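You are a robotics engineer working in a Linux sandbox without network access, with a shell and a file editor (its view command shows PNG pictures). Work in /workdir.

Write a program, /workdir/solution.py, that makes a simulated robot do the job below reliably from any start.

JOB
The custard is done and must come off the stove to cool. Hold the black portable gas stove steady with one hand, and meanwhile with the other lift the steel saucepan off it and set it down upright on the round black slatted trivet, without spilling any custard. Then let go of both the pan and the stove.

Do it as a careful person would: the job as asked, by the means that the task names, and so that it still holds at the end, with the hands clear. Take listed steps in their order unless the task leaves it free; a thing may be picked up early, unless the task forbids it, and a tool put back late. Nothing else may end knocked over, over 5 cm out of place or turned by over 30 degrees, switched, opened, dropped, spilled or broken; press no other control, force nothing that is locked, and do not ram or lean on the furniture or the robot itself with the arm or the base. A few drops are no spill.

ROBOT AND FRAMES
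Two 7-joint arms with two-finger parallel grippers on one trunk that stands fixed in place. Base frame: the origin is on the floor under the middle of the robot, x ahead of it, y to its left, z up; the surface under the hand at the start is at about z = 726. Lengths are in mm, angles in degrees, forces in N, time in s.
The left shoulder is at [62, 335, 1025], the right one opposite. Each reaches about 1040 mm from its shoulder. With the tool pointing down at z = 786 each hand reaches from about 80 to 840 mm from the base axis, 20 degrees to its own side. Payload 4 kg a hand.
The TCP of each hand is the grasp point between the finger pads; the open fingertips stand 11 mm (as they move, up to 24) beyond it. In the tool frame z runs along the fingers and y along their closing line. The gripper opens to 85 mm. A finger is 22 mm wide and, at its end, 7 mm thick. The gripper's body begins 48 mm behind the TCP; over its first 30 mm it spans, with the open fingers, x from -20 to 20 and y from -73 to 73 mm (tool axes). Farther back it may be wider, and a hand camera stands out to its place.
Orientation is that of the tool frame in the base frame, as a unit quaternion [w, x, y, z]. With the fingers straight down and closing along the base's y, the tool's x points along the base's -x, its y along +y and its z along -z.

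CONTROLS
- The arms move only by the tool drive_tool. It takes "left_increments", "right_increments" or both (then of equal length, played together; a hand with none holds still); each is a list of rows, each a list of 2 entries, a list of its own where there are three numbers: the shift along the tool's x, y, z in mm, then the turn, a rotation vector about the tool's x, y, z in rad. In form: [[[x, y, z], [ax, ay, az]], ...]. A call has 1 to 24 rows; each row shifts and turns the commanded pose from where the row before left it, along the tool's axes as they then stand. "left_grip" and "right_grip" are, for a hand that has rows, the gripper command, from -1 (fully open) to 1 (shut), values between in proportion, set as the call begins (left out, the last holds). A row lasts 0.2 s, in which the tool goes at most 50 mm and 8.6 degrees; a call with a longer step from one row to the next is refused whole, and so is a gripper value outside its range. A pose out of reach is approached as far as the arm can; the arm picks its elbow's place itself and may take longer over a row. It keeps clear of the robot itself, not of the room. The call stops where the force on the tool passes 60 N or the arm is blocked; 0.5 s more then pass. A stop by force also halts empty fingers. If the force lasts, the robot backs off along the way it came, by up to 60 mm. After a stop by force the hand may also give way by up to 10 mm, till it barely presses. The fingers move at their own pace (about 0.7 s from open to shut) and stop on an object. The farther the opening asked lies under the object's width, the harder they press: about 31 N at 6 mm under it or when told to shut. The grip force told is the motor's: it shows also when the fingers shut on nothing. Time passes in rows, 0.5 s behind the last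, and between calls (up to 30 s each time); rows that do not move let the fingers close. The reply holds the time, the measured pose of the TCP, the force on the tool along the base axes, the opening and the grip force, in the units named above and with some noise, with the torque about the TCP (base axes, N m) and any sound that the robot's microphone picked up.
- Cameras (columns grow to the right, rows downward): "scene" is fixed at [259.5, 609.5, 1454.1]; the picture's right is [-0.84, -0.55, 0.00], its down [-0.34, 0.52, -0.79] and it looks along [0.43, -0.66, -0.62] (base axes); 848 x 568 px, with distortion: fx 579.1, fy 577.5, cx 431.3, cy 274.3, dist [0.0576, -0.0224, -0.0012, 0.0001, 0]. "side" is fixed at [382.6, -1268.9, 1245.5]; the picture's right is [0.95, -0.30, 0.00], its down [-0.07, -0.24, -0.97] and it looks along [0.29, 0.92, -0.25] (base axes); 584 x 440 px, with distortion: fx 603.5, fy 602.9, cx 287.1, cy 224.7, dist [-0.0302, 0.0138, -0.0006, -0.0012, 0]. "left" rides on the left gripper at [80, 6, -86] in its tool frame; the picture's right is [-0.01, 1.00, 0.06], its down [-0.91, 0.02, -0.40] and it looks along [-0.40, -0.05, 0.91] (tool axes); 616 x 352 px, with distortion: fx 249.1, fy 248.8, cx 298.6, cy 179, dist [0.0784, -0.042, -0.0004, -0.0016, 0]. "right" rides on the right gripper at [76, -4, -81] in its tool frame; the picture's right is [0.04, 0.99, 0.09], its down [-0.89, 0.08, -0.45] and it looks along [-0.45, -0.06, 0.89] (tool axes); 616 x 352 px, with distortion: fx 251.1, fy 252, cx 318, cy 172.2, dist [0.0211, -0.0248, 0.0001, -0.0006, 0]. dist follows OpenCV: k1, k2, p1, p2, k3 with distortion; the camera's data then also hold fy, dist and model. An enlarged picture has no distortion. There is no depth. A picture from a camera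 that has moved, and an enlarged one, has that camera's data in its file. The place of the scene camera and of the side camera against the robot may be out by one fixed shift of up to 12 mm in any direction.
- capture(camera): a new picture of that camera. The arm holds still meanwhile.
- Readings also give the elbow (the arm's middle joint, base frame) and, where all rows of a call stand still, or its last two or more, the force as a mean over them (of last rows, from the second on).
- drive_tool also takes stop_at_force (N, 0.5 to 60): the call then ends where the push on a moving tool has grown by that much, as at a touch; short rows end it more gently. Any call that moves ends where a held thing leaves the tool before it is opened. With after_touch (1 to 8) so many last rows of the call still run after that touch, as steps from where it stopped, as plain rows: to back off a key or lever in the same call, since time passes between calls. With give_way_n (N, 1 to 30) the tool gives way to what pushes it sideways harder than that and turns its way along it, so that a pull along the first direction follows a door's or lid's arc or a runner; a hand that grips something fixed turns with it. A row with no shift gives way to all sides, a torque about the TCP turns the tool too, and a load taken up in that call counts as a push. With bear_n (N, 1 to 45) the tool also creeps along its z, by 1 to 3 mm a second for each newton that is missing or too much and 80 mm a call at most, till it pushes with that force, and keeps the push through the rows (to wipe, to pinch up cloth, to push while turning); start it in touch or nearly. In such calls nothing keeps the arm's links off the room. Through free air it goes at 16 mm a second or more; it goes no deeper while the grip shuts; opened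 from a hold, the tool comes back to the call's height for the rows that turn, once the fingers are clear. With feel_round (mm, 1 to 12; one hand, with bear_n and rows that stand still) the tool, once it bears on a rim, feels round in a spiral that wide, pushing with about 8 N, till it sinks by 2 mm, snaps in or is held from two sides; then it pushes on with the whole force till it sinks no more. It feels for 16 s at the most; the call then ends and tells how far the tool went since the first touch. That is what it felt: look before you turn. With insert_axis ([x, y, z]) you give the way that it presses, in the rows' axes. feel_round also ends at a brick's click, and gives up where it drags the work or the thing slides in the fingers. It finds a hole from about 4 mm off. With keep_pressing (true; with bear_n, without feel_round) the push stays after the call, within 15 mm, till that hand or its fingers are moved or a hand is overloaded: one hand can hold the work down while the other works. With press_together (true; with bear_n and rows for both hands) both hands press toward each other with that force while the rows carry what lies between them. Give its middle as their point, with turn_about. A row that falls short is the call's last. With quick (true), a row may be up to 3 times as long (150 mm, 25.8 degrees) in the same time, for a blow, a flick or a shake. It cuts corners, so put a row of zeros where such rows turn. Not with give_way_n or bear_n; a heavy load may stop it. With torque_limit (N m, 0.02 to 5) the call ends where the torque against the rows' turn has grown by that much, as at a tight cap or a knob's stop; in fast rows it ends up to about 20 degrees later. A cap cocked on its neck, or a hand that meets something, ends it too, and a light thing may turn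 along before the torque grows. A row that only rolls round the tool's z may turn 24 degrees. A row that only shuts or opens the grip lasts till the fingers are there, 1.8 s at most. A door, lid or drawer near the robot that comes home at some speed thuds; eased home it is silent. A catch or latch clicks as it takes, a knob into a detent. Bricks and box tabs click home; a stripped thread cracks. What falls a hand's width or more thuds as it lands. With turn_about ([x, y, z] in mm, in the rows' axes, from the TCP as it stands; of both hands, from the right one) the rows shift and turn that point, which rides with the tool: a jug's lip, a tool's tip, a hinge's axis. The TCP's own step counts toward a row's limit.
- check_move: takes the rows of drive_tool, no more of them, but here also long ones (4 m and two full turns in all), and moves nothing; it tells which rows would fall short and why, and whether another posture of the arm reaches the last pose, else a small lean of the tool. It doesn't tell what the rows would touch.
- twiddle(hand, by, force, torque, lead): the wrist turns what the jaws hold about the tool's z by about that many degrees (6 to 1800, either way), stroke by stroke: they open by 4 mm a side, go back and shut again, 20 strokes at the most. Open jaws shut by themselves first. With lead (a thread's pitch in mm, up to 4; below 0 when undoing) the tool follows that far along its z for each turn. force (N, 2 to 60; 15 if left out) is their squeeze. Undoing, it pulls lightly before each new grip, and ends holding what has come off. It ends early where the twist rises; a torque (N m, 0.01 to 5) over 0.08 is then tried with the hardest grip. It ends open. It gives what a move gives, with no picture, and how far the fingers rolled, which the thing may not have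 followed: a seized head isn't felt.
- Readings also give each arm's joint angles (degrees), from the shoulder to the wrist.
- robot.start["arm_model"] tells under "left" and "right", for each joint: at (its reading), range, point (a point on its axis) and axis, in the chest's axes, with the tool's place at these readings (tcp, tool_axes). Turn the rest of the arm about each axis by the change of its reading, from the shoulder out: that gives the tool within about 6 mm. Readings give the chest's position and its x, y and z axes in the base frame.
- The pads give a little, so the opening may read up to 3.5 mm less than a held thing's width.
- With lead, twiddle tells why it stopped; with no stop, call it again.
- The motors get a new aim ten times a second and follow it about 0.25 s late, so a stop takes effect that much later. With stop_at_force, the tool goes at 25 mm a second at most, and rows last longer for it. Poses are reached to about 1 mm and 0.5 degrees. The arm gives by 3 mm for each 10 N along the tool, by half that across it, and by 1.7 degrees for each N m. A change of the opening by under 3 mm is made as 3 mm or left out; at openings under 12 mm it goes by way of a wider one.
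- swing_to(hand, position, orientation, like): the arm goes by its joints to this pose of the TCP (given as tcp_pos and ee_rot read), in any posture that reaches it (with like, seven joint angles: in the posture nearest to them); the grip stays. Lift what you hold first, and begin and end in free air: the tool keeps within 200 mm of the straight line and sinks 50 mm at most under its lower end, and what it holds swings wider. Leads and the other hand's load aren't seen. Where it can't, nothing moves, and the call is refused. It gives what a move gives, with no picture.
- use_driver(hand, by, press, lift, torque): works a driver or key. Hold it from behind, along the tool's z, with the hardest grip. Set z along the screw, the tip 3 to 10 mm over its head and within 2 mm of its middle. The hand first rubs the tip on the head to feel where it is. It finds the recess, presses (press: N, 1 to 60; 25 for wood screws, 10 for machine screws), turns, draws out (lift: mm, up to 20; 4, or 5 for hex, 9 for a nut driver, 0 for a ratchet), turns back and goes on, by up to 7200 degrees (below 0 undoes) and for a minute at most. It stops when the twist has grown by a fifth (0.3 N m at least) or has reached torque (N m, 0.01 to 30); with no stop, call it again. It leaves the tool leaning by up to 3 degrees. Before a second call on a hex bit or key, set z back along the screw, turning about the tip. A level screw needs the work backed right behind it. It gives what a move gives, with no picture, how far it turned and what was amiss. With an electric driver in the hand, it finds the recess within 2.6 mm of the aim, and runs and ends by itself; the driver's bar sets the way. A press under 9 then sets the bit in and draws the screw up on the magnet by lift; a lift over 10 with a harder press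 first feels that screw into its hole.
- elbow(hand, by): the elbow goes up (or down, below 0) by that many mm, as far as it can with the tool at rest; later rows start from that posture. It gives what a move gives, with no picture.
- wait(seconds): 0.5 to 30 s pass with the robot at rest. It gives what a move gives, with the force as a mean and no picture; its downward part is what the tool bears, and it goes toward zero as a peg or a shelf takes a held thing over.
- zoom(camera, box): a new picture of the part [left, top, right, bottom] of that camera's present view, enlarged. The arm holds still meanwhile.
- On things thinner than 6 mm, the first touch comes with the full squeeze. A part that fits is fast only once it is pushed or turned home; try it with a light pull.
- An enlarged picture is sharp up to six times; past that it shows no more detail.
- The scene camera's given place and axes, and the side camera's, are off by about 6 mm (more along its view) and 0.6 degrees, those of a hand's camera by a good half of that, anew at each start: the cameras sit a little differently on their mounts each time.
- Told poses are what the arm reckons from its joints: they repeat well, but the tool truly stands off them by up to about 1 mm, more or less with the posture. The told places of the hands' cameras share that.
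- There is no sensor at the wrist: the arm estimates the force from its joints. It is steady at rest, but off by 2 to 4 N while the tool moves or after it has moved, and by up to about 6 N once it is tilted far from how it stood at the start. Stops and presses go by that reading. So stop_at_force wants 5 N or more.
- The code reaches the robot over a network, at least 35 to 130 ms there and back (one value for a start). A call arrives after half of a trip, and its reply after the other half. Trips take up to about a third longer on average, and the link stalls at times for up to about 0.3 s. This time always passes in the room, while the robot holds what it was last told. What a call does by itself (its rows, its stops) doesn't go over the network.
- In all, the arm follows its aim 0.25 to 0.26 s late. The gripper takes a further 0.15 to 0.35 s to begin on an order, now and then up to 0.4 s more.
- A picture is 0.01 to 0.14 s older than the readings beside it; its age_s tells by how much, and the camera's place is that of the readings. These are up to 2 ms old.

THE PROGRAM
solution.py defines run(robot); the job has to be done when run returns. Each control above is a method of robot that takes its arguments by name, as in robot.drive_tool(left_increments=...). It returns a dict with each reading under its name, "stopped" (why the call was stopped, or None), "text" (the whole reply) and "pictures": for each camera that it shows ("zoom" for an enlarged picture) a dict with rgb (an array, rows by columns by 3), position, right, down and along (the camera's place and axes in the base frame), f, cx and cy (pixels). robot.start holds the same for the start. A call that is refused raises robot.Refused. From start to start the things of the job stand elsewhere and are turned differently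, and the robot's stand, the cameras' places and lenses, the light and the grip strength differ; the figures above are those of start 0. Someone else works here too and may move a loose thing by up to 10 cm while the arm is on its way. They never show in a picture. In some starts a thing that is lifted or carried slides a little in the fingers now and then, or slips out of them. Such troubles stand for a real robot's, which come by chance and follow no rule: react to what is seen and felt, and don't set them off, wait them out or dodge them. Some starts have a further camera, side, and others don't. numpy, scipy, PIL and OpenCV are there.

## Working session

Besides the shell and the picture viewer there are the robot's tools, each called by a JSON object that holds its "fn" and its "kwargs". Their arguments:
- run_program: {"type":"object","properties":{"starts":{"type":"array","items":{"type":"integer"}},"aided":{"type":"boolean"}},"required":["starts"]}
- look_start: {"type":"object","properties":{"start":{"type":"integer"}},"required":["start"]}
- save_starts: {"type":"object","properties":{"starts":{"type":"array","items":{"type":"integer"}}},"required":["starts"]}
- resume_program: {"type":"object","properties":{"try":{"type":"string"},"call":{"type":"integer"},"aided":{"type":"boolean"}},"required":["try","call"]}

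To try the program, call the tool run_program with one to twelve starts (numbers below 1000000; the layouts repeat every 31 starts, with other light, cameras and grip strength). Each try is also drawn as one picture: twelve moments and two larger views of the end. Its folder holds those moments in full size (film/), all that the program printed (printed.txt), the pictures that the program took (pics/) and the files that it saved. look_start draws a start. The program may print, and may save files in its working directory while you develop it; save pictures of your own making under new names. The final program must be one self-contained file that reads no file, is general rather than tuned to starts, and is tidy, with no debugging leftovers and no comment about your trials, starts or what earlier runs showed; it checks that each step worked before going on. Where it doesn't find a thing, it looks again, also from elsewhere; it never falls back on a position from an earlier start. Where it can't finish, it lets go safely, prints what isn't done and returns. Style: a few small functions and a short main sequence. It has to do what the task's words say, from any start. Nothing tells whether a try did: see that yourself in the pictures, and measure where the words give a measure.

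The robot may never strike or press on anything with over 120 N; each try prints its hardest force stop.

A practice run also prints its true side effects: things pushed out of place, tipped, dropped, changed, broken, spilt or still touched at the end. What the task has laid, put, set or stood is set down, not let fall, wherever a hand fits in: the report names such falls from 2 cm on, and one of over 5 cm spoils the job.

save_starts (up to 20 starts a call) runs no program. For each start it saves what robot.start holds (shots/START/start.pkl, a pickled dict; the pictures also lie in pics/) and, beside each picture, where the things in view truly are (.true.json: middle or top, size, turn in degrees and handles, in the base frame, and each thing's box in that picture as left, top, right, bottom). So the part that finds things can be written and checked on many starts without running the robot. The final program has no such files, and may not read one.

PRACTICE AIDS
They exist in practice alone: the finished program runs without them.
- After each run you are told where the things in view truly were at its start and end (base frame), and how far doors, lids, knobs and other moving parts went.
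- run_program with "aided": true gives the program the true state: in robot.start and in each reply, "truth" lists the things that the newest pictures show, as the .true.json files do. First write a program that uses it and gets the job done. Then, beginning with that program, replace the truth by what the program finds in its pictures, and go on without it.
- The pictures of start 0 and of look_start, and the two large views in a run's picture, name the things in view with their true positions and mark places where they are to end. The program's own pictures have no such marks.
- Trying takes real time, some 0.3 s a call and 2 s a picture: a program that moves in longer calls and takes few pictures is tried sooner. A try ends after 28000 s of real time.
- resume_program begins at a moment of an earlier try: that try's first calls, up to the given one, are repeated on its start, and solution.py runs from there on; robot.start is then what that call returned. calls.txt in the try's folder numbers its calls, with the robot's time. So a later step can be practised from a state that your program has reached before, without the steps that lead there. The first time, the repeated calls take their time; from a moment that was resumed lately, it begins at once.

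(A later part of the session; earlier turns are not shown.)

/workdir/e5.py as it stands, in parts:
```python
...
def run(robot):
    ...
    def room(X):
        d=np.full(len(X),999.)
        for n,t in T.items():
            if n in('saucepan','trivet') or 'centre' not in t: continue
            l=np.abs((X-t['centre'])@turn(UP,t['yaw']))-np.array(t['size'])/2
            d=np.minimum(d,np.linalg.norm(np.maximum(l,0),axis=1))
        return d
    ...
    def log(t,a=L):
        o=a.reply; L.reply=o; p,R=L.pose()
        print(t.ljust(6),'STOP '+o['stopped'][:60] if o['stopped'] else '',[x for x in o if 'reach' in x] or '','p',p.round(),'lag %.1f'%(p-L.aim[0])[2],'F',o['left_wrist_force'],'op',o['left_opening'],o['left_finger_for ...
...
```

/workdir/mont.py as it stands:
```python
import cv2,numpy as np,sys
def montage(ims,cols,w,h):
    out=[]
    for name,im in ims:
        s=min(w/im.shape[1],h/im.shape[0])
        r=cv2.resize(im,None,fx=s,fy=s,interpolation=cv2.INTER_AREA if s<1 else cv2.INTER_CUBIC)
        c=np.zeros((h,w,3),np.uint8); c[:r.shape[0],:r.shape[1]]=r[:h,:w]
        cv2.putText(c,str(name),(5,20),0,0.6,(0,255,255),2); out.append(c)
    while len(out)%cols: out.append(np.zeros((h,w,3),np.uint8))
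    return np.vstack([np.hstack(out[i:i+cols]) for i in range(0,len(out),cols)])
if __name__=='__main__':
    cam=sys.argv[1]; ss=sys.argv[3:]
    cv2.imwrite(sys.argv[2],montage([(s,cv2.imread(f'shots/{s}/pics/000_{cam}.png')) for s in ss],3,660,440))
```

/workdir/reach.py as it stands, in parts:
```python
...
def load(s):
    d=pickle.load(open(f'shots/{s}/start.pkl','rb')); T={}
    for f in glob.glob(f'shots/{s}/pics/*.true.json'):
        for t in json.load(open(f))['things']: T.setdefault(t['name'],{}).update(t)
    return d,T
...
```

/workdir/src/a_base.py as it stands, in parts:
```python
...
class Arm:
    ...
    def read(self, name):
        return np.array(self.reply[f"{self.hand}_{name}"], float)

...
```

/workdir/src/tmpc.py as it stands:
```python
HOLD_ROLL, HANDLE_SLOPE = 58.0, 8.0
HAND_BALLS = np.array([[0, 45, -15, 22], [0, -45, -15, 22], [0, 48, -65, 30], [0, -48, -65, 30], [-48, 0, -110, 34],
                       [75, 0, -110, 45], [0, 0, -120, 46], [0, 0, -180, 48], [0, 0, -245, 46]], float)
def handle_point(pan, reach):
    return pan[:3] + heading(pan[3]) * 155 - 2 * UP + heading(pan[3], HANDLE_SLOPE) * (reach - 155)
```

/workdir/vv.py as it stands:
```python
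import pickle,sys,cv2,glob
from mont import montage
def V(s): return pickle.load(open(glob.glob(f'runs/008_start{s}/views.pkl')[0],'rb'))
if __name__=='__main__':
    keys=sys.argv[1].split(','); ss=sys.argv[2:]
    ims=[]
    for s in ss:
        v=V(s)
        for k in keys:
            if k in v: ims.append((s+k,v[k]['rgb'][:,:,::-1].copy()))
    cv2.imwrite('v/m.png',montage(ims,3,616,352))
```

{"fn": "run_program", "kwargs": {"starts": [2,8,14,19], "aided": true}}

```text
start 2: the program crashed; ended at 40 s after 15 calls; force stops 0; side effects: stove is still touched; saucepan is still touched; picture: runs/011_start2/film.png
truly, at the start (base frame, mm): portable gas stove middle [821.0, -140.0, 742.0], turned -98.0 degrees; saucepan middle [847.0, -54.0, 851.0], turned 27.0 degrees; trivet top [506.0, 309.0, 712.0], turned -26.0 degrees; trivet middle [506.0, 309.0, 704.0], turned -26.0 degrees; cartridge lever middle [663.0, -198.0, 757.0], slid to 0.0 (shut 0.0, open 22.0); gas knob middle [661.0, -250.0, 735.0], turned to 0.0 degrees (shut 0.0, open 160.0)
truly, at the end (base frame, mm): portable gas stove middle [821.0, -140.0, 742.0], turned -98.0 degrees; saucepan middle [849.0, -54.0, 850.0], turned 27.0 degrees; trivet top [506.0, 309.0, 712.0], turned -26.0 degrees; cartridge lever middle [663.0, -198.0, 757.0], slid to 0.1 (shut 0.0, open 22.0); gas knob middle [661.0, -250.0, 735.0], turned to 0.0 degrees (shut 0.0, open 160.0); pan support tray middle [831.0, -110.0, 781.0], turned -98.0 degrees; cartridge lid middle [807.0, -282.0, 771.0], turned to -0.0 degrees (shut 0.0, open 100.0); gas cartridge middle [804.0, -269.0, 742.0], turned 82.0 degrees; ramekin middle [1093.0, -46.0, 718.0], turned 48.0 degrees; saucepan lid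 middle [1051.0, 137.0, 716.0], turned -90.0 degrees; ramekin middle [1109.0, -166.0, 718.0], turned -28.0 degrees; ramekin middle [1078.0, -273.0, 718.0], turned -30.0 degrees; dial middle [1030.0, 329.0, 737.0], turned to 0.0 degrees (shut 0.0, open 355.0); kitchen timer middle [1030.0, 329.0, 711.0], turned -30.0 degrees; spoon rest middle [626.0, -570.0, 708.0], turned -55.0 degrees; whisk middle [483.0, -572.0, 714.0], turned -89.0 degrees
truly, parts that move: cartridge lever slides from 0 (shut) to 22 (open) mm: 0 at the start, 0 to 0.1 on the way, 0.1 at the end; gas knob turns from 0 (shut) to 160 (open) degrees: 0 at the start, 0 to 0 on the way, 0 at the end; cartridge lid turns from 0 (shut) to 100 (open) degrees: -0 at the start, -0 to -0 on the way, -0 at the end; dial turns from 0 (shut) to 355 (open) degrees: 0 at the start, 0 to 0 on the way, 0 at the end
Traceback (most recent call last):
  File "solution.py", line 217, in run
    print('plan',pan,b,r,min(clearance(room,fork_pose(between(pan,b,t),r),-70) for t in (0,.3,.6,1)),file=f)
                         ~~~^^^^^^^^^^^^^^^^^^^^^^^^^^^^^^^^^^^^^^^^^^^^^^^^^^^^^^^^^^^^^^^^^^^^^^^^
  File "solution.py", line 217, in <genexpr>
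    print('plan',pan,b,r,min(clearance(room,fork_pose(between(pan,b,t),r),-70) for t in (0,.3,.6,1)),file=f)
                             ~~~~~~~~~^^^^^^^^^^^^^^^^^^^^^^^^^^^^^^^^^^^^^^^^
  File "solution.py", line 156, in clearance
    return np.min(room(centres) - np.r_[HAND_BALLS[:, 3], [52] * 6])
                  ~~~~^^^^^^^^^
  File "solution.py", line 187, in room
    l=np.abs((X-t['centre'])@turn(UP,t['yaw']))-np.array(t['size'])/2
                                     ~^^^^^^^
KeyError: 'yaw'

start 8: the program crashed; ended at 41 s after 15 calls; force stops 0; side effects: stove is still touched; saucepan is still touched; picture: runs/011_start8/film.png
truly, at the start (base frame, mm): portable gas stove middle [705.0, -254.0, 768.0], turned -115.0 degrees; saucepan middle [774.0, -175.0, 878.0], turned 48.0 degrees; trivet top [635.0, 270.0, 738.0], turned -69.0 degrees; cartridge lever middle [535.0, -262.0, 784.0], slid to 0.0 (shut 0.0, open 23.0); gas knob middle [518.0, -311.0, 761.0], turned to 0.0 degrees (shut 0.0, open 160.0); cartridge lid middle [649.0, -387.0, 797.0], turned to -0.0 degrees (shut 0.0, open 100.0); pan support tray middle [724.0, -227.0, 807.0], turned -115.0 degrees; gas cartridge middle [650.0, -373.0, 768.0], turned 65.0 degrees
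truly, at the end (base frame, mm): portable gas stove middle [706.0, -254.0, 768.0], turned -115.0 degrees; saucepan middle [774.0, -177.0, 878.0], turned 48.0 degrees; trivet top [635.0, 270.0, 738.0], turned -69.0 degrees; cartridge lever middle [535.0, -262.0, 784.0], slid to 0.1 (shut 0.0, open 23.0); gas knob middle [518.0, -311.0, 761.0], turned to 0.0 degrees (shut 0.0, open 160.0); pan support tray middle [724.0, -228.0, 807.0], turned -115.0 degrees; cartridge lid middle [650.0, -387.0, 797.0], turned to -0.0 degrees (shut 0.0, open 100.0); gas cartridge middle [650.0, -373.0, 768.0], turned 65.0 degrees; lid middle [793.0, 77.0, 810.0], turned -77.0 degrees; cinnamon jar middle [793.0, 77.0, 768.0], turned -77.0 degrees; saucepan lid middle [956.0, 76.0, 742.0], turned -34.0 degrees; ramekin middle [1026.0, -233.0, 742.0], turned -36.0 degrees; ramekin middle [1069.0, -90.0, 742.0], turned -21.0 degrees; whisk middle [366.0, -559.0, 740.0], turned -98.0 degrees; ramekin middle [1053.0, -337.0, 742.0], turned -66.0 degrees; spoon rest middle [515.0, -590.0, 734.0], turned -144.0 degrees
truly, parts that move: cartridge lever slides from 0 (shut) to 23 (open) mm: 0 at the start, 0 to 0.1 on the way, 0.1 at the end; gas knob turns from 0 (shut) to 160 (open) degrees: 0 at the start, 0 to 0 on the way, 0 at the end; cartridge lid turns from 0 (shut) to 100 (open) degrees: -0 at the start, -0 to -0 on the way, -0 at the end
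Traceback (most recent call last):
  File "solution.py", line 217, in run
    print('plan',pan,b,r,min(clearance(room,fork_pose(between(pan,b,t),r),-70) for t in (0,.3,.6,1)),file=f)
                         ~~~^^^^^^^^^^^^^^^^^^^^^^^^^^^^^^^^^^^^^^^^^^^^^^^^^^^^^^^^^^^^^^^^^^^^^^^^
  File "solution.py", line 217, in <genexpr>
    print('plan',pan,b,r,min(clearance(room,fork_pose(between(pan,b,t),r),-70) for t in (0,.3,.6,1)),file=f)
                             ~~~~~~~~~^^^^^^^^^^^^^^^^^^^^^^^^^^^^^^^^^^^^^^^^
  File "solution.py", line 156, in clearance
    return np.min(room(centres) - np.r_[HAND_BALLS[:, 3], [52] * 6])
                  ~~~~^^^^^^^^^
  File "solution.py", line 187, in room
    l=np.abs((X-t['centre'])@turn(UP,t['yaw']))-np.array(t['size'])/2
                                     ~^^^^^^^
KeyError: 'yaw'

start 14: the program crashed; ended at 40 s after 15 calls; force stops 0; side effects: stove is still touched; saucepan is still touched; picture: runs/011_start14/film.png
truly, at the start (base frame, mm): portable gas stove middle [766.0, -164.0, 788.0], turned -91.0 degrees; saucepan middle [796.0, -62.0, 902.0], turned 72.0 degrees; trivet top [391.0, 367.0, 758.0], turned 74.0 degrees; cartridge lever middle [611.0, -244.0, 805.0], slid to 0.0 (shut 0.0, open 23.0); gas knob middle [616.0, -298.0, 782.0], turned to 0.0 degrees (shut 0.0, open 160.0); pan support tray middle [773.0, -131.0, 829.0], turned -91.0 degrees
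truly, at the end (base frame, mm): portable gas stove middle [766.0, -164.0, 788.0], turned -91.0 degrees; saucepan middle [798.0, -62.0, 902.0], turned 72.0 degrees; trivet top [391.0, 367.0, 758.0], turned 74.0 degrees; cartridge lever middle [611.0, -244.0, 805.0], slid to 0.1 (shut 0.0, open 23.0); gas knob middle [616.0, -298.0, 782.0], turned to 0.0 degrees (shut 0.0, open 160.0); pan support tray middle [773.0, -131.0, 829.0], turned -91.0 degrees; cartridge lid middle [771.0, -312.0, 818.0], turned to -0.0 degrees (shut 0.0, open 100.0); gas cartridge middle [766.0, -299.0, 788.0], turned 89.0 degrees; bag of plain flour middle [882.0, 247.0, 836.0], turned -77.0 degrees; ramekin middle [1070.0, -59.0, 762.0], turned 35.0 degrees; saucepan lid middle [1045.0, 172.0, 762.0], turned -53.0 degrees; mug middle [632.0, 318.0, 787.0], turned -116.0 degrees; ramekin middle [1068.0, -224.0, 762.0], turned -31.0 degrees; wooden spoon middle [799.0, 372.0, 748.0], turned 79.0 degrees; dial middle [1089.0, 312.0, 789.0], turned to 0.0 degrees (shut 0.0, open 355.0); kitchen timer middle [1089.0, 312.0, 758.0], turned -123.0 degrees
truly, parts that move: cartridge lever slides from 0 (shut) to 23 (open) mm: 0 at the start, 0 to 0.1 on the way, 0.1 at the end; gas knob turns from 0 (shut) to 160 (open) degrees: 0 at the start, 0 to 0 on the way, 0 at the end; cartridge lid turns from 0 (shut) to 100 (open) degrees: -0 at the start, -0 to -0 on the way, -0 at the end; dial turns from 0 (shut) to 355 (open) degrees: 0 at the start, 0 to 0 on the way, 0 at the end
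Traceback (most recent call last):
  File "solution.py", line 217, in run
    print('plan',pan,b,r,min(clearance(room,fork_pose(between(pan,b,t),r),-70) for t in (0,.3,.6,1)),file=f)
                         ~~~^^^^^^^^^^^^^^^^^^^^^^^^^^^^^^^^^^^^^^^^^^^^^^^^^^^^^^^^^^^^^^^^^^^^^^^^
  File "solution.py", line 217, in <genexpr>
    print('plan',pan,b,r,min(clearance(room,fork_pose(between(pan,b,t),r),-70) for t in (0,.3,.6,1)),file=f)
                             ~~~~~~~~~^^^^^^^^^^^^^^^^^^^^^^^^^^^^^^^^^^^^^^^^
  File "solution.py", line 156, in clearance
    return np.min(room(centres) - np.r_[HAND_BALLS[:, 3], [52] * 6])
                  ~~~~^^^^^^^^^
  File "solution.py", line 187, in room
    l=np.abs((X-t['centre'])@turn(UP,t['yaw']))-np.array(t['size'])/2
                                     ~^^^^^^^
KeyError: 'yaw'

start 19: the program ran to its end; ended at 95 s after 50 calls; force stops 0; side effects: none; picture: runs/011_start19/film.png
truly, at the start (base frame, mm): portable gas stove middle [854.0, -175.0, 764.0], turned -72.0 degrees; saucepan middle [865.0, -81.0, 875.0], turned 84.0 degrees; trivet top [703.0, 251.0, 735.0], turned 110.0 degrees
truly, at the end (base frame, mm): portable gas stove middle [854.0, -175.0, 764.0], turned -72.0 degrees; saucepan middle [724.0, 319.0, 787.0], turned 78.0 degrees; cartridge lever middle [736.0, -297.0, 780.0], slid to 0.1 (shut 0.0, open 22.0); gas knob middle [757.0, -345.0, 758.0], turned to 0.0 degrees (shut 0.0, open 160.0); pan support tray middle [850.0, -143.0, 804.0], turned -72.0 degrees; cartridge lid middle [904.0, -310.0, 793.0], turned to -0.0 degrees (shut 0.0, open 100.0); gas cartridge middle [896.0, -299.0, 764.0], turned 108.0 degrees; trivet middle [703.0, 251.0, 726.0],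 turned 110.0 degrees; wooden spoon middle [884.0, 444.0, 725.0], turned 97.0 degrees; kitchen scale tare button middle [968.0, 454.0, 736.0], slid to -0.0 (shut 0.0, open 2.0); lid middle [1094.0, -473.0, 934.0], turned -101.0 degrees; dial middle [1051.0, 374.0, 762.0], turned to 0.0 degrees (shut 0.0, open 355.0); stoneware mixing bowl middle [917.0, -578.0, 767.0], turned -127.0 degrees; whisk middle [527.0, -552.0, 737.0], turned -87.0 degrees; kitchen scale middle [1035.0, 522.0, 726.0], turned -77.0 degrees; kitchen timer middle [1051.0, 374.0, 734.0], turned -45.0 degrees
truly, parts that move: cartridge lever slides from 0 (shut) to 22 (open) mm: 0 at the start, 0 to 0.1 on the way, 0.1 at the end; gas knob turns from 0 (shut) to 160 (open) degrees: 0 at the start, 0 to 0 on the way, 0 at the end; cartridge lid turns from 0 (shut) to 100 (open) degrees: -0 at the start, -0 to -0 on the way, -0 at the end; kitchen scale tare button slides from 0 (shut) to 2 (open) mm: -0 at the start, -0 to -0 on the way, -0 at the end; dial turns from 0 (shut) to 355 (open) degrees: 0 at the start, 0 to 0 on the way, 0 at the end
```

```bash
cd /workdir && sed -i "s/turn(UP,t\['yaw'\])/turn(UP,t.get('yaw',0))/" e5.py && cat src/a_base.py src/tmpc.py src/c_plan.py e5.py > solution.py; cat runs/011_start19/log.txt
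```

```text
touch dz [ 0.2 -0.8 -1.1] [  5.4  60.1  20.3  53.8 139.7 -66.1  86.1]
pre      p [819.  19. 917.] lag 1.0 F [-1.6, -0.6, 2.2] op 72.4 0.0 q [ 68  91  75  88 -25 -28  -8] t2 32.3 RF 10.7
grip     p [878.  14. 914.] lag -0.0 F [-3.5, 0.5, 1.5] op 45.5 9.0 q [ 60  90  73  75 -31 -25 -11] t2 36.2 RF 10.4
plan [ 857.2 -155.1  914.    84. ] [ 831.6 -139.5  916.   104.7] 169.9151515151515 44.84547811549896
turn     p [792.  25. 914.] lag -1.5 F [-2.1, -1.9, -5.1] op 45.5 9.0 q [ 74 109 104  76 -50  20 -19] t2 31.6 RF 10.6
lift     p [ 792.   25. 1101.] lag 0.3 F [-2.2, -2.2, -13.1] op 45.5 9.7 q [ 74  85 101  77 -46  18  -3] t2 31.9 RF 11.0
hub      p [ 734.  184. 1102.] lag 1.0 F [-1.5, -1.0, -9.7] op 45.5 10.3 q [ 34  40  48 116  30 -73  -4] t2 27.4 RF 10.7
elbow   ['left hand out of reach, approached as far as the arm can'] p [ 734.  185. 1101.] lag -0.0 F [-2.2, -0.4, -12.9] op 46.1 9.9 q [  5  33   5 115  30 -60  19] t2 27.2 RF 11.5
opt [ 99.8  82.  378.7  27.3  30.4] 
over     p [ 751.  413. 1101.] lag 0.1 F [-1.9, -1.3, -12.1] op 47.5 23.1 q [-16  35  10 110  44 -64   9] t2 27.8 RF 12.0
low      p [750. 413. 850.] lag 0.4 F [-2.8, -2.6, -11.0] op 47.5 22.6 q [-16  70  10 106  34 -89  27] t2 30.8 RF 11.6
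dz14     p [751. 412. 839.] lag -0.3 F [-3.2, -0.5, -12.7] op 47.5 22.7 q [-16  71  10 105  34 -89  28] t2 30.9 RF 11.9
dz11     p [752. 413. 837.] lag 0.7 F [-3.7, 0.2, -12.2] op 47.5 22.8 q [-16  71  10 104  34 -89  28] t2 30.9 RF 11.7
dz8      p [751. 413. 834.] lag 0.5 F [-3.1, -0.6, -12.6] op 47.5 23.0 q [-16  72  10 104  34 -89  28] t2 30.9 RF 11.5
dz5      p [751. 413. 830.] lag 0.4 F [-4.5, -0.5, -11.9] op 47.5 22.8 q [-16  72  10 104  34 -89  28] t2 31.0 RF 11.9
dz2      p [752. 413. 827.] lag -0.1 F [-3.3, -1.7, -12.0] op 47.5 22.6 q [-16  73  10 104  34 -90  28] t2 31.0 RF 11.9
dz-1     p [752. 414. 824.] lag -0.1 F [-2.0, -2.4, -12.5] op 47.5 23.0 q [-16  73  10 103  33 -90  28] t2 31.0 RF 11.6
dz-4     p [752. 415. 823.] lag 2.3 F [-1.2, -2.6, -8.1] op 47.2 22.7 q [-16  73   9 103  33 -90  29] t2 31.0 RF 11.3
flat     p [751. 414. 826.] lag 0.7 F [-1.8, -1.6, -7.9] op 47.2 22.8 q [-16  73  10 103  33 -90  29] t2 31.0 RF 11.2
open     p [752. 413. 825.] lag -0.2 F [-2.7, -1.2, 1.7] op 72.0 0.1 q [-14  73  12 103  32 -91  41] t2 31.1 RF 11.1
up       p [708. 425. 976.] lag -0.7 F [-3.3, -1.6, 2.6] op 72.0 0.1 q [-14  51  17 118  39 -87  35] t2 28.0 RF 10.8
```

View /workdir/runs/011_start19/film.png

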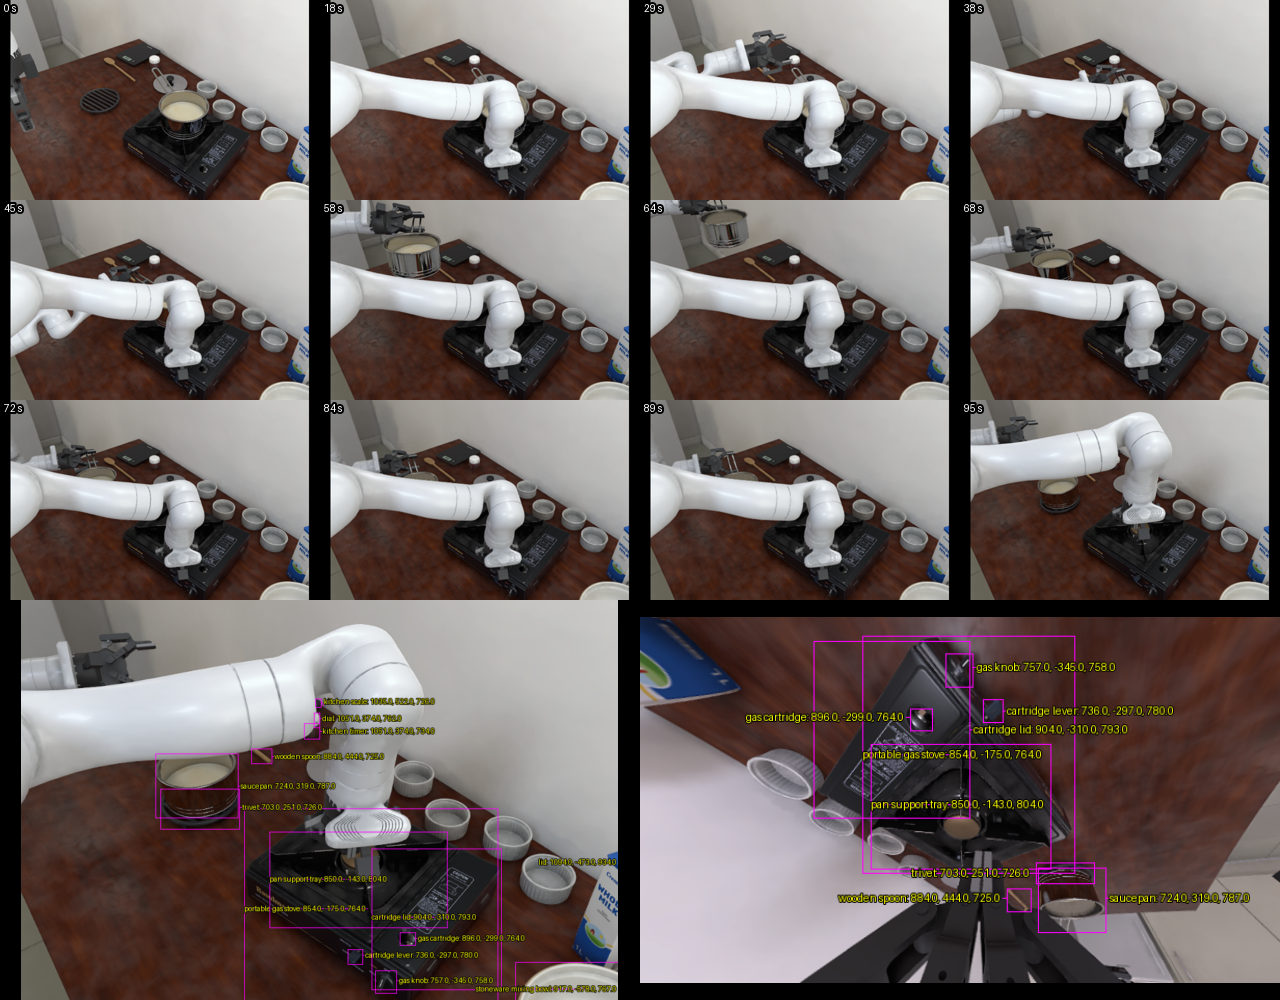

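{"fn": "run_program", "kwargs": {"starts": [2,8,14,6,1], "aided": true}}

```text
start 2: the program crashed; ended at 40 s after 15 calls; force stops 0; side effects: stove is still touched; saucepan is still touched; picture: runs/012_start2/film.png
truly, at the start (base frame, mm): portable gas stove middle [821.0, -140.0, 742.0], turned -98.0 degrees; saucepan middle [847.0, -54.0, 851.0], turned 27.0 degrees; trivet top [506.0, 309.0, 712.0], turned -26.0 degrees; trivet middle [506.0, 309.0, 704.0], turned -26.0 degrees; cartridge lever middle [663.0, -198.0, 757.0], slid to 0.0 (shut 0.0, open 22.0); gas knob middle [661.0, -250.0, 735.0], turned to 0.0 degrees (shut 0.0, open 160.0)
truly, at the end (base frame, mm): portable gas stove middle [821.0, -140.0, 742.0], turned -98.0 degrees; saucepan middle [848.0, -54.0, 850.0], turned 27.0 degrees; trivet top [506.0, 309.0, 712.0], turned -26.0 degrees; cartridge lever middle [663.0, -198.0, 757.0], slid to 0.1 (shut 0.0, open 22.0); gas knob middle [661.0, -250.0, 735.0], turned to 0.0 degrees (shut 0.0, open 160.0); pan support tray middle [831.0, -110.0, 781.0], turned -98.0 degrees; cartridge lid middle [807.0, -282.0, 771.0], turned to -0.0 degrees (shut 0.0, open 100.0); gas cartridge middle [804.0, -269.0, 742.0], turned 82.0 degrees; ramekin middle [1093.0, -46.0, 718.0], turned 48.0 degrees; saucepan lid middle [1051.0, 137.0, 716.0], turned -90.0 degrees; ramekin middle [1109.0, -166.0, 718.0], turned -28.0 degrees; ramekin middle [1078.0, -273.0, 718.0], turned -30.0 degrees; dial middle [1030.0, 329.0, 737.0], turned to 0.0 degrees (shut 0.0, open 355.0); kitchen timer middle [1030.0, 329.0, 711.0], turned -30.0 degrees; spoon rest middle [626.0, -570.0, 708.0], turned -55.0 degrees; whisk middle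 [483.0, -572.0, 714.0], turned -89.0 degrees
truly, parts that move: cartridge lever slides from 0 (shut) to 22 (open) mm: 0 at the start, 0 to 0.1 on the way, 0.1 at the end; gas knob turns from 0 (shut) to 160 (open) degrees: 0 at the start, 0 to 0 on the way, 0 at the end; cartridge lid turns from 0 (shut) to 100 (open) degrees: -0 at the start, -0 to -0 on the way, -0 at the end; dial turns from 0 (shut) to 355 (open) degrees: 0 at the start, 0 to 0 on the way, 0 at the end
Traceback (most recent call last):
  File "solution.py", line 217, in run
    print('plan',pan,b,r,min(clearance(room,fork_pose(between(pan,b,t),r),-70) for t in (0,.3,.6,1)),file=f)
                         ~~~^^^^^^^^^^^^^^^^^^^^^^^^^^^^^^^^^^^^^^^^^^^^^^^^^^^^^^^^^^^^^^^^^^^^^^^^
  File "solution.py", line 217, in <genexpr>
    print('plan',pan,b,r,min(clearance(room,fork_pose(between(pan,b,t),r),-70) for t in (0,.3,.6,1)),file=f)
                             ~~~~~~~~~^^^^^^^^^^^^^^^^^^^^^^^^^^^^^^^^^^^^^^^^
  File "solution.py", line 156, in clearance
    return np.min(room(centres) - np.r_[HAND_BALLS[:, 3], [52] * 6])
                  ~~~~^^^^^^^^^
  File "solution.py", line 187, in room
    l=np.abs((X-t['centre'])@turn(UP,t.get('yaw',0)))-np.array(t['size'])/2
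                                                               ~^^^^^^^^
KeyError: 'size'

start 8: the program crashed; ended at 41 s after 15 calls; force stops 0; side effects: stove is still touched; saucepan is still touched; picture: runs/012_start8/film.png
truly, at the start (base frame, mm): portable gas stove middle [705.0, -254.0, 768.0], turned -115.0 degrees; saucepan middle [774.0, -175.0, 878.0], turned 48.0 degrees; trivet top [635.0, 270.0, 738.0], turned -69.0 degrees; cartridge lever middle [535.0, -262.0, 784.0], slid to 0.0 (shut 0.0, open 23.0); gas knob middle [518.0, -311.0, 761.0], turned to 0.0 degrees (shut 0.0, open 160.0); cartridge lid middle [649.0, -387.0, 797.0], turned to -0.0 degrees (shut 0.0, open 100.0); pan support tray middle [724.0, -227.0, 807.0], turned -115.0 degrees; gas cartridge middle [650.0, -373.0, 768.0], turned 65.0 degrees
truly, at the end (base frame, mm): portable gas stove middle [706.0, -254.0, 768.0], turned -115.0 degrees; saucepan middle [774.0, -177.0, 878.0], turned 48.0 degrees; trivet top [635.0, 270.0, 738.0], turned -69.0 degrees; cartridge lever middle [535.0, -262.0, 784.0], slid to 0.1 (shut 0.0, open 23.0); gas knob middle [518.0, -311.0, 761.0], turned to 0.0 degrees (shut 0.0, open 160.0); pan support tray middle [724.0, -228.0, 807.0], turned -115.0 degrees; cartridge lid middle [650.0, -387.0, 797.0], turned to -0.0 degrees (shut 0.0, open 100.0); gas cartridge middle [650.0, -373.0, 768.0], turned 65.0 degrees; lid middle [793.0, 77.0, 810.0], turned -77.0 degrees; cinnamon jar middle [793.0, 77.0, 768.0], turned -77.0 degrees; saucepan lid middle [956.0, 76.0, 742.0], turned -34.0 degrees; ramekin middle [1026.0, -233.0, 742.0], turned -36.0 degrees; ramekin middle [1069.0, -90.0, 742.0], turned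 -21.0 degrees; whisk middle [366.0, -559.0, 740.0], turned -98.0 degrees; ramekin middle [1053.0, -337.0, 742.0], turned -66.0 degrees; spoon rest middle [515.0, -590.0, 734.0], turned -144.0 degrees
truly, parts that move: cartridge lever slides from 0 (shut) to 23 (open) mm: 0 at the start, 0 to 0.1 on the way, 0.1 at the end; gas knob turns from 0 (shut) to 160 (open) degrees: 0 at the start, 0 to 0 on the way, 0 at the end; cartridge lid turns from 0 (shut) to 100 (open) degrees: -0 at the start, -0 to -0 on the way, -0 at the end
Traceback (most recent call last):
  File "solution.py", line 217, in run
    print('plan',pan,b,r,min(clearance(room,fork_pose(between(pan,b,t),r),-70) for t in (0,.3,.6,1)),file=f)
                         ~~~^^^^^^^^^^^^^^^^^^^^^^^^^^^^^^^^^^^^^^^^^^^^^^^^^^^^^^^^^^^^^^^^^^^^^^^^
  File "solution.py", line 217, in <genexpr>
    print('plan',pan,b,r,min(clearance(room,fork_pose(between(pan,b,t),r),-70) for t in (0,.3,.6,1)),file=f)
                             ~~~~~~~~~^^^^^^^^^^^^^^^^^^^^^^^^^^^^^^^^^^^^^^^^
  File "solution.py", line 156, in clearance
    return np.min(room(centres) - np.r_[HAND_BALLS[:, 3], [52] * 6])
                  ~~~~^^^^^^^^^
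  File "solution.py", line 187, in room
    l=np.abs((X-t['centre'])@turn(UP,t.get('yaw',0)))-np.array(t['size'])/2
                                                               ~^^^^^^^^
KeyError: 'size'

start 14: the program crashed; ended at 40 s after 15 calls; force stops 0; side effects: stove is still touched; saucepan is still touched; picture: runs/012_start14/film.png
truly, at the start (base frame, mm): portable gas stove middle [766.0, -164.0, 788.0], turned -91.0 degrees; saucepan middle [796.0, -62.0, 902.0], turned 72.0 degrees; trivet top [391.0, 367.0, 758.0], turned 74.0 degrees; cartridge lever middle [611.0, -244.0, 805.0], slid to 0.0 (shut 0.0, open 23.0); gas knob middle [616.0, -298.0, 782.0], turned to 0.0 degrees (shut 0.0, open 160.0); pan support tray middle [773.0, -131.0, 829.0], turned -91.0 degrees
truly, at the end (base frame, mm): portable gas stove middle [766.0, -164.0, 788.0], turned -91.0 degrees; saucepan middle [798.0, -62.0, 902.0], turned 72.0 degrees; trivet top [391.0, 367.0, 758.0], turned 74.0 degrees; cartridge lever middle [611.0, -244.0, 805.0], slid to 0.1 (shut 0.0, open 23.0); gas knob middle [616.0, -298.0, 782.0], turned to 0.0 degrees (shut 0.0, open 160.0); pan support tray middle [773.0, -131.0, 829.0], turned -91.0 degrees; cartridge lid middle [771.0, -312.0, 818.0], turned to -0.0 degrees (shut 0.0, open 100.0); gas cartridge middle [766.0, -299.0, 788.0], turned 89.0 degrees; bag of plain flour middle [882.0, 247.0, 836.0], turned -77.0 degrees; ramekin middle [1070.0, -59.0, 762.0], turned 35.0 degrees; saucepan lid middle [1045.0, 172.0, 762.0], turned -53.0 degrees; mug middle [632.0, 318.0, 787.0], turned -116.0 degrees; ramekin middle [1068.0, -224.0, 762.0], turned -31.0 degrees; wooden spoon middle [799.0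, 372.0, 748.0], turned 79.0 degrees; dial middle [1089.0, 312.0, 789.0], turned to 0.0 degrees (shut 0.0, open 355.0); kitchen timer middle [1089.0, 312.0, 758.0], turned -123.0 degrees
truly, parts that move: cartridge lever slides from 0 (shut) to 23 (open) mm: 0 at the start, 0 to 0.1 on the way, 0.1 at the end; gas knob turns from 0 (shut) to 160 (open) degrees: 0 at the start, 0 to 0 on the way, 0 at the end; cartridge lid turns from 0 (shut) to 100 (open) degrees: -0 at the start, -0 to -0 on the way, -0 at the end; dial turns from 0 (shut) to 355 (open) degrees: 0 at the start, 0 to 0 on the way, 0 at the end
Traceback (most recent call last):
  File "solution.py", line 217, in run
    print('plan',pan,b,r,min(clearance(room,fork_pose(between(pan,b,t),r),-70) for t in (0,.3,.6,1)),file=f)
                         ~~~^^^^^^^^^^^^^^^^^^^^^^^^^^^^^^^^^^^^^^^^^^^^^^^^^^^^^^^^^^^^^^^^^^^^^^^^
  File "solution.py", line 217, in <genexpr>
    print('plan',pan,b,r,min(clearance(room,fork_pose(between(pan,b,t),r),-70) for t in (0,.3,.6,1)),file=f)
                             ~~~~~~~~~^^^^^^^^^^^^^^^^^^^^^^^^^^^^^^^^^^^^^^^^
  File "solution.py", line 156, in clearance
    return np.min(room(centres) - np.r_[HAND_BALLS[:, 3], [52] * 6])
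                  ~~~~^^^^^^^^^
  File "solution.py", line 187, in room
    l=np.abs((X-t['centre'])@turn(UP,t.get('yaw',0)))-np.array(t['size'])/2
                                                               ~^^^^^^^^
KeyError: 'size'

start 6: the program crashed; ended at 38 s after 15 calls; force stops 0; side effects: stove is still touched; saucepan is still touched; picture: runs/012_start6/film.png
truly, at the start (base frame, mm): portable gas stove middle [767.0, -267.0, 783.0], turned -106.0 degrees; saucepan middle [824.0, -176.0, 897.0], turned 57.0 degrees; trivet top [487.0, 80.0, 752.0], turned -157.0 degrees; cartridge lever middle [594.0, -303.0, 799.0], slid to 0.0 (shut 0.0, open 23.0); trivet middle [487.0, 80.0, 743.0], turned -157.0 degrees; gas knob middle [585.0, -356.0, 776.0], turned to 0.0 degrees (shut 0.0, open 160.0); lid middle [703.0, 78.0, 827.0], turned 25.0 degrees; vanilla jar middle [703.0, 78.0, 783.0], turned 25.0 degrees; cartridge lid middle [731.0, -412.0, 813.0], turned to -0.0 degrees (shut 0.0, open 100.0); pan support tray middle [782.0, -237.0, 824.0], turned -106.0 degrees; gas cartridge middle [730.0, -398.0, 783.0], turned 74.0 degrees
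truly, at the end (base frame, mm): portable gas stove middle [767.0, -267.0, 783.0], turned -106.0 degrees; saucepan middle [824.0, -175.0, 897.0], turned 56.0 degrees; trivet top [487.0, 80.0, 752.0], turned -157.0 degrees; cartridge lever middle [594.0, -303.0, 799.0], slid to 0.1 (shut 0.0, open 23.0); gas knob middle [585.0, -356.0, 776.0], turned to 0.0 degrees (shut 0.0, open 160.0); pan support tray middle [782.0, -237.0, 824.0], turned -106.0 degrees; cartridge lid middle [731.0, -412.0, 813.0], turned to -0.0 degrees (shut 0.0, open 100.0); gas cartridge middle [730.0, -398.0, 783.0], turned 74.0 degrees; lid middle [703.0, 78.0, 827.0], turned 25.0 degrees; ramekin middle [1077.0, -181.0, 759.0], turned -33.0 degrees; vanilla jar middle [703.0, 78.0, 783.0], turned 25.0 degrees; saucepan lid middle [1033.0, 88.0, 756.0], turned -54.0 degrees; ramekin middle [1107.0, -288.0, 759.0], turned -3.0 degrees; spoon rest middle [592.0, -638.0, 748.0], turned -138.0 degrees; trivet middle [487.0, 80.0, 743.0], turned -157.0 degrees; whisk middle [405.0, -652.0, 754.0], turned -96.0 degrees
truly, parts that move: cartridge lever slides from 0 (shut) to 23 (open) mm: 0 at the start, 0 to 0.1 on the way, 0.1 at the end; gas knob turns from 0 (shut) to 160 (open) degrees: 0 at the start, 0 to 0 on the way, 0 at the end; cartridge lid turns from 0 (shut) to 100 (open) degrees: -0 at the start, -0 to -0 on the way, -0 at the end
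Traceback (most recent call last):
  File "solution.py", line 217, in run
    print('plan',pan,b,r,min(clearance(room,fork_pose(between(pan,b,t),r),-70) for t in (0,.3,.6,1)),file=f)
                         ~~~^^^^^^^^^^^^^^^^^^^^^^^^^^^^^^^^^^^^^^^^^^^^^^^^^^^^^^^^^^^^^^^^^^^^^^^^
  File "solution.py", line 217, in <genexpr>
    print('plan',pan,b,r,min(clearance(room,fork_pose(between(pan,b,t),r),-70) for t in (0,.3,.6,1)),file=f)
                             ~~~~~~~~~^^^^^^^^^^^^^^^^^^^^^^^^^^^^^^^^^^^^^^^^
  File "solution.py", line 156, in clearance
    return np.min(room(centres) - np.r_[HAND_BALLS[:, 3], [52] * 6])
                  ~~~~^^^^^^^^^
  File "solution.py", line 187, in room
    l=np.abs((X-t['centre'])@turn(UP,t.get('yaw',0)))-np.array(t['size'])/2
                                                               ~^^^^^^^^
KeyError: 'size'

start 1: the program ran to its end; ended at 100 s after 51 calls; force stops 0; side effects: none; picture: runs/012_start1/film.png
truly, at the start (base frame, mm): portable gas stove middle [825.0, -137.0, 765.0], turned -83.0 degrees; saucepan middle [841.0, -33.0, 877.0], turned 80.0 degrees; trivet top [480.0, 514.0, 735.0], turned 112.0 degrees; whisk middle [474.0, -520.0, 737.0], turned -90.0 degrees; spoon rest middle [613.0, -566.0, 732.0], turned -121.0 degrees; lid middle [717.0, 442.0, 938.0], turned -47.0 degrees; bag of plain flour middle [658.0, 251.0, 812.0], turned -117.0 degrees
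truly, at the end (base frame, mm): portable gas stove middle [825.0, -137.0, 765.0], turned -83.0 degrees; saucepan middle [473.0, 588.0, 788.0], turned 101.0 degrees; cartridge lever middle [684.0, -236.0, 781.0], slid to 0.1 (shut 0.0, open 23.0); gas knob middle [696.0, -288.0, 759.0], turned to 0.0 degrees (shut 0.0, open 160.0); pan support tray middle [827.0, -104.0, 806.0], turned -83.0 degrees; cartridge lid middle [849.0, -282.0, 795.0], turned to -0.0 degrees (shut 0.0, open 100.0); gas cartridge middle [843.0, -269.0, 765.0], turned 97.0 degrees; trivet middle [480.0, 514.0, 727.0], turned 112.0 degrees; lid middle [717.0, 442.0, 938.0], turned -47.0 degrees; milk carton middle [717.0, 443.0, 829.0], turned -47.0 degrees; whisk middle [474.0, -520.0, 737.0], turned -90.0 degrees; ramekin middle [1077.0, -107.0, 740.0], turned -29.0 degrees
truly, parts that move: cartridge lever slides from 0 (shut) to 23 (open) mm: 0 at the start, 0 to 0.1 on the way, 0.1 at the end; gas knob turns from 0 (shut) to 160 (open) degrees: 0 at the start, 0 to 0 on the way, 0 at the end; cartridge lid turns from 0 (shut) to 100 (open) degrees: -0 at the start, -0 to -0 on the way, -0 at the end
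```

```bash
cd /workdir && sed -i "s/or 'centre' not in t/or 'size' not in t or 'centre' not in t/" e5.py && grep -E "^(grip|lift|opt|low|dz|flat|plan|touch)" runs/012_start1/log.txt | cut -c1-100; python - <<'E'
import pickle,cv2
from mont import montage
ims=[]
for r in ('011_start19','012_start1'):
    v=pickle.load(open(f'runs/{r}/views.pkl','rb'))
    for k in ('gripleft','hubleft','highleft','midleft','lowleft','midscene'): ims.append((r[-2:]+k+' f%d'%v[k]['f'],v[k]['rgb'][:,:,::-1].copy()))
cv2.imwrite('v/m.png',montage(ims,3,560,320))
E
```

```text
touch dz [-0.  -0.5 -1.6] [ 10.6  54.6  17.5  65.4 141.3 -60.1  89.7]
grip   STOP stopped in row 3 (left hand): the held thing left the tool;   p [862.  62. 917.] lag 0.0
plan [ 827.9 -107.4  917.    80. ] [ 827.9 -107.4  919.   101. ] 173.04242424242426 44.9247418187665
lift     p [ 799.   62. 1104.] lag -0.7 F [-0.8, 1.3, -16.0] op 48.1 19.6 q [ 73  74  87  85 -30   0
opt [ 99.4  74.  328.4  17.6  22.9] 
low      p [461. 686. 854.] lag 2.0 F [-0.3, -0.1, -14.8] op 49.1 22.6 q [ -66   70    9  123   63 -
dz14     p [461. 686. 843.] lag 1.8 F [-0.3, 2.0, -15.2] op 49.1 22.2 q [ -66   72    9  122   62 -1
dz11     p [461. 686. 840.] lag 1.9 F [0.1, 1.2, -13.5] op 49.1 22.3 q [ -66   72    9  122   63 -10
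dz8      p [462. 687. 837.] lag 1.9 F [0.1, 1.8, -15.6] op 49.1 22.0 q [ -66   72    9  121   62 -10
dz5      p [461. 687. 834.] lag 1.8 F [0.4, 1.6, -15.6] op 49.1 21.8 q [ -68   73    7  121   63 -10
dz2      p [462. 686. 831.] lag 1.9 F [0.2, 1.5, -15.6] op 49.1 22.7 q [ -68   73    7  121   63 -10
dz-1     p [462. 686. 828.] lag 2.6 F [0.6, 0.2, -13.6] op 49.1 22.2 q [ -68   74    7  121   63 -10
dz-4     p [462. 687. 827.] lag 4.0 F [0.1, 2.0, -8.8] op 49.1 22.6 q [ -68   74    7  120   63 -100
flat     p [462. 686. 829.] lag 2.5 F [-0.6, -0.2, -10.5] op 49.1 22.4 q [ -68   74    7  121   63 -
```

View /workdir/v/m.png

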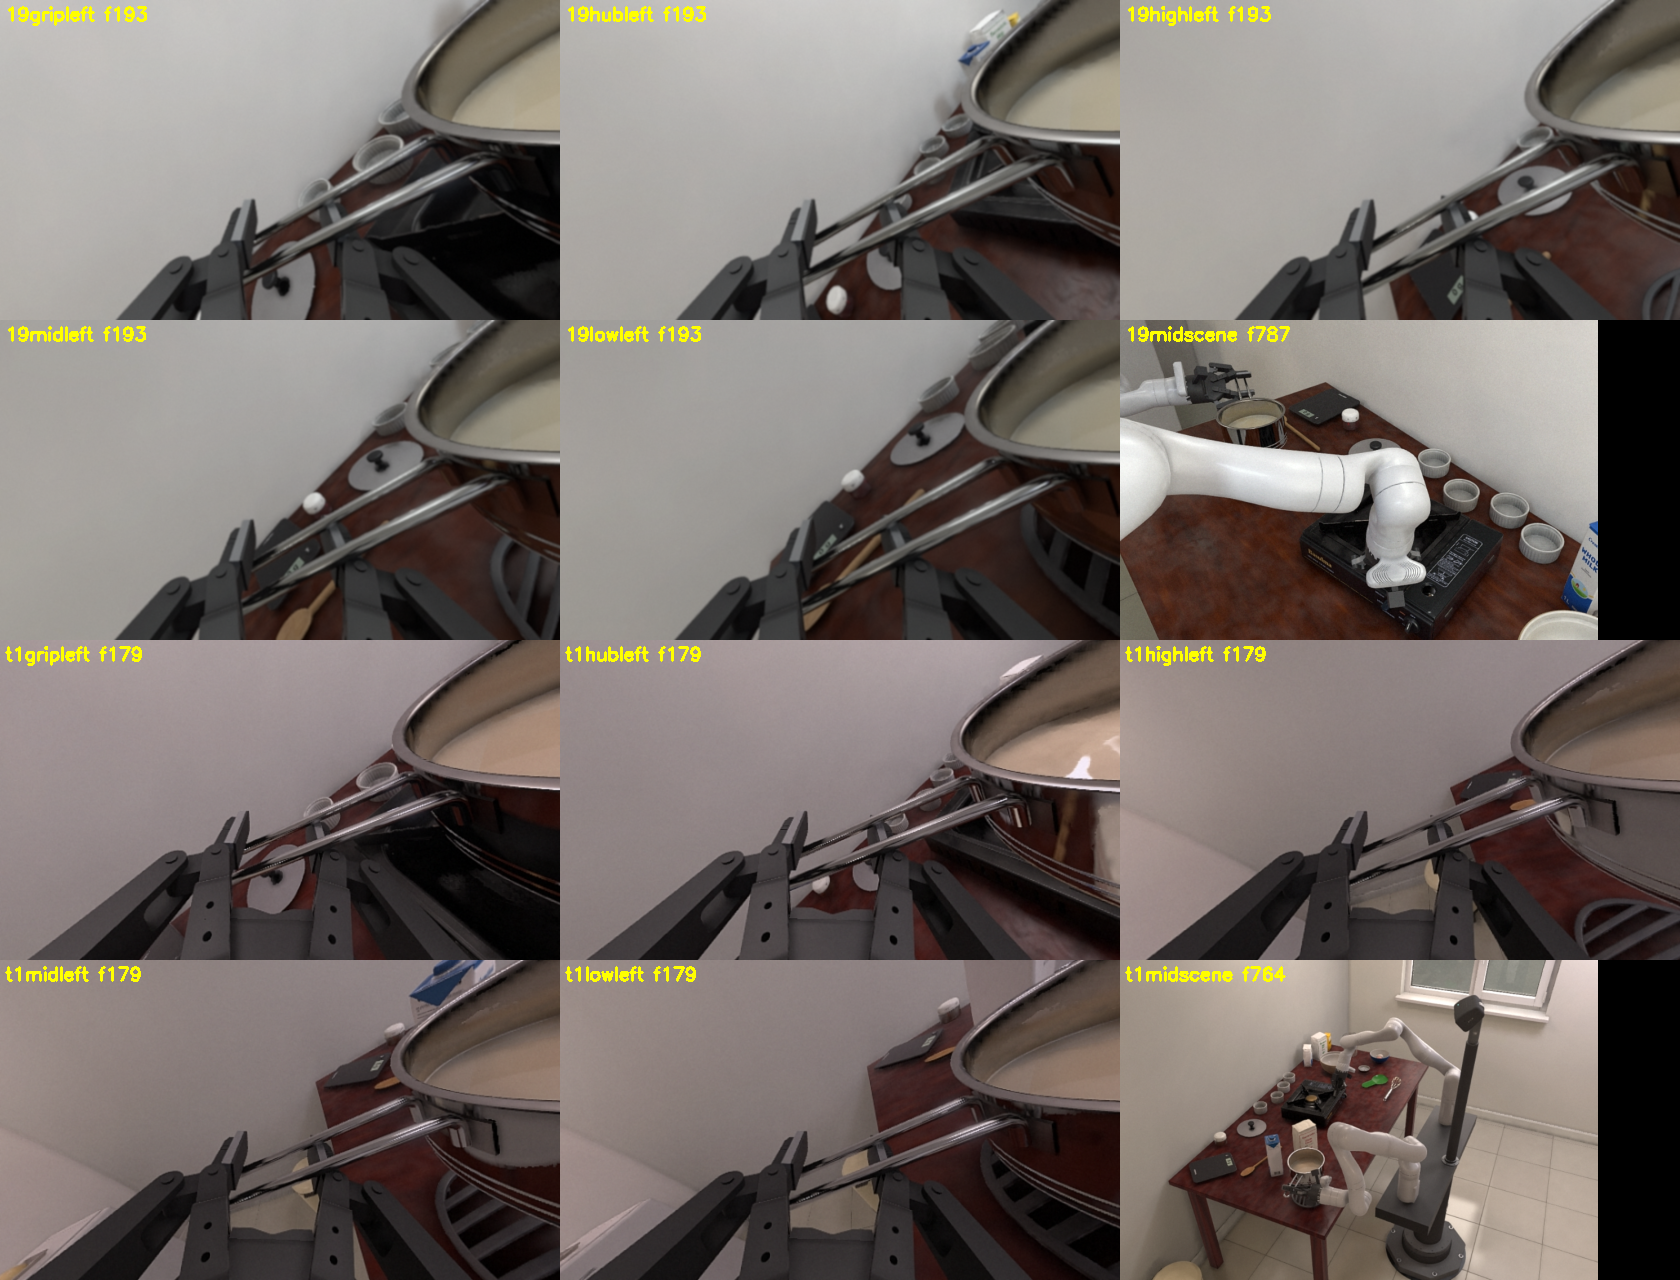

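```bash
cd /workdir && cat > src/b_vision.py <<'E'


# ---------------------------------------------------------------- pictures

def ramp(values, low, high):
    return np.clip((values - low) / (high - low), 0, 1)


class View:
    """A picture with maps of its brightness, of the bare wooden table and of black things."""

    def __init__(self, picture):
        self.picture = picture
        rgb = picture["rgb"].astype(np.float32)
        red, green, blue = np.moveaxis(cv2.GaussianBlur(rgb, (0, 0), 1.0), -1, 0)
        redness = (red - green) / (red + green + 6)
        wood_redness = np.percentile(redness, 90)
        wood = redness > 0.6 * wood_redness
        wood_red = np.median(red[wood])
        cast = np.median(redness[~wood])
        reddish = ramp((redness - cast) / (wood_redness - cast), 0.15, 0.45)
        self.maps = {
            "light": np.log(cv2.GaussianBlur(rgb.mean(2), (0, 0), 0.7) + 0.3 * wood_red),
            "table": reddish * ramp(red / wood_red, 2.2, 1.8) * ramp((green - blue) / (abs(red - blue) + 6), 0.55, 0.4),
            "black": (1 - reddish) * ramp(green / wood_red, 1.7, 1.2)}

    def pixels(self, points):
        p = self.picture
        local = (points - np.array(p["position"])) @ np.array([p["right"], p["down"], p["along"]]).T
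        x, y = np.moveaxis(local[..., :2] / np.maximum(local[..., 2:], 1e-3), -1, 0)
        k1, k2, p1, p2, k3 = p.get("dist", np.zeros(5))
        r2 = np.minimum(x * x + y * y, (p["cx"] ** 2 + p["cy"] ** 2) / p["f"] ** 2)
        gain = 1 + r2 * (k1 + r2 * (k2 + r2 * k3)) + np.clip(2 * (p1 * y + p2 * x), -0.1, 0.1)
        return p["cx"] + p["f"] * (x * gain + p2 * r2), p["cy"] + p.get("fy", p["f"]) * (y * gain + p1 * r2)

    def sample(self, name, points):
        """A map's values where the points show; nan outside the picture."""
        return ndimage.map_coordinates(self.maps[name], self.pixels(points)[::-1], order=1, cval=np.nan)
E
cat > t1.py <<'E'
import sys
from vv import V,montage
exec(open('src/a_base.py').read()); exec(open('src/b_vision.py').read())
ims=[]
for s in sys.argv[2:]:
    v=V(s)
    for k in sys.argv[1].split(','):
        w=View(v[k]); im=v[k]['rgb'][:,:,::-1]*0.5+np.dstack([w.maps['black'],w.maps['table']*.6,0*w.maps['table']])*128
        ims.append((s+k,im.astype(np.uint8)))
cv2.imwrite('v/m.png',montage(ims,4,462,264))
E
python t1.py A,C 0 1 2 3 5 6 8 9 13 14
```

```text
(no output)
```

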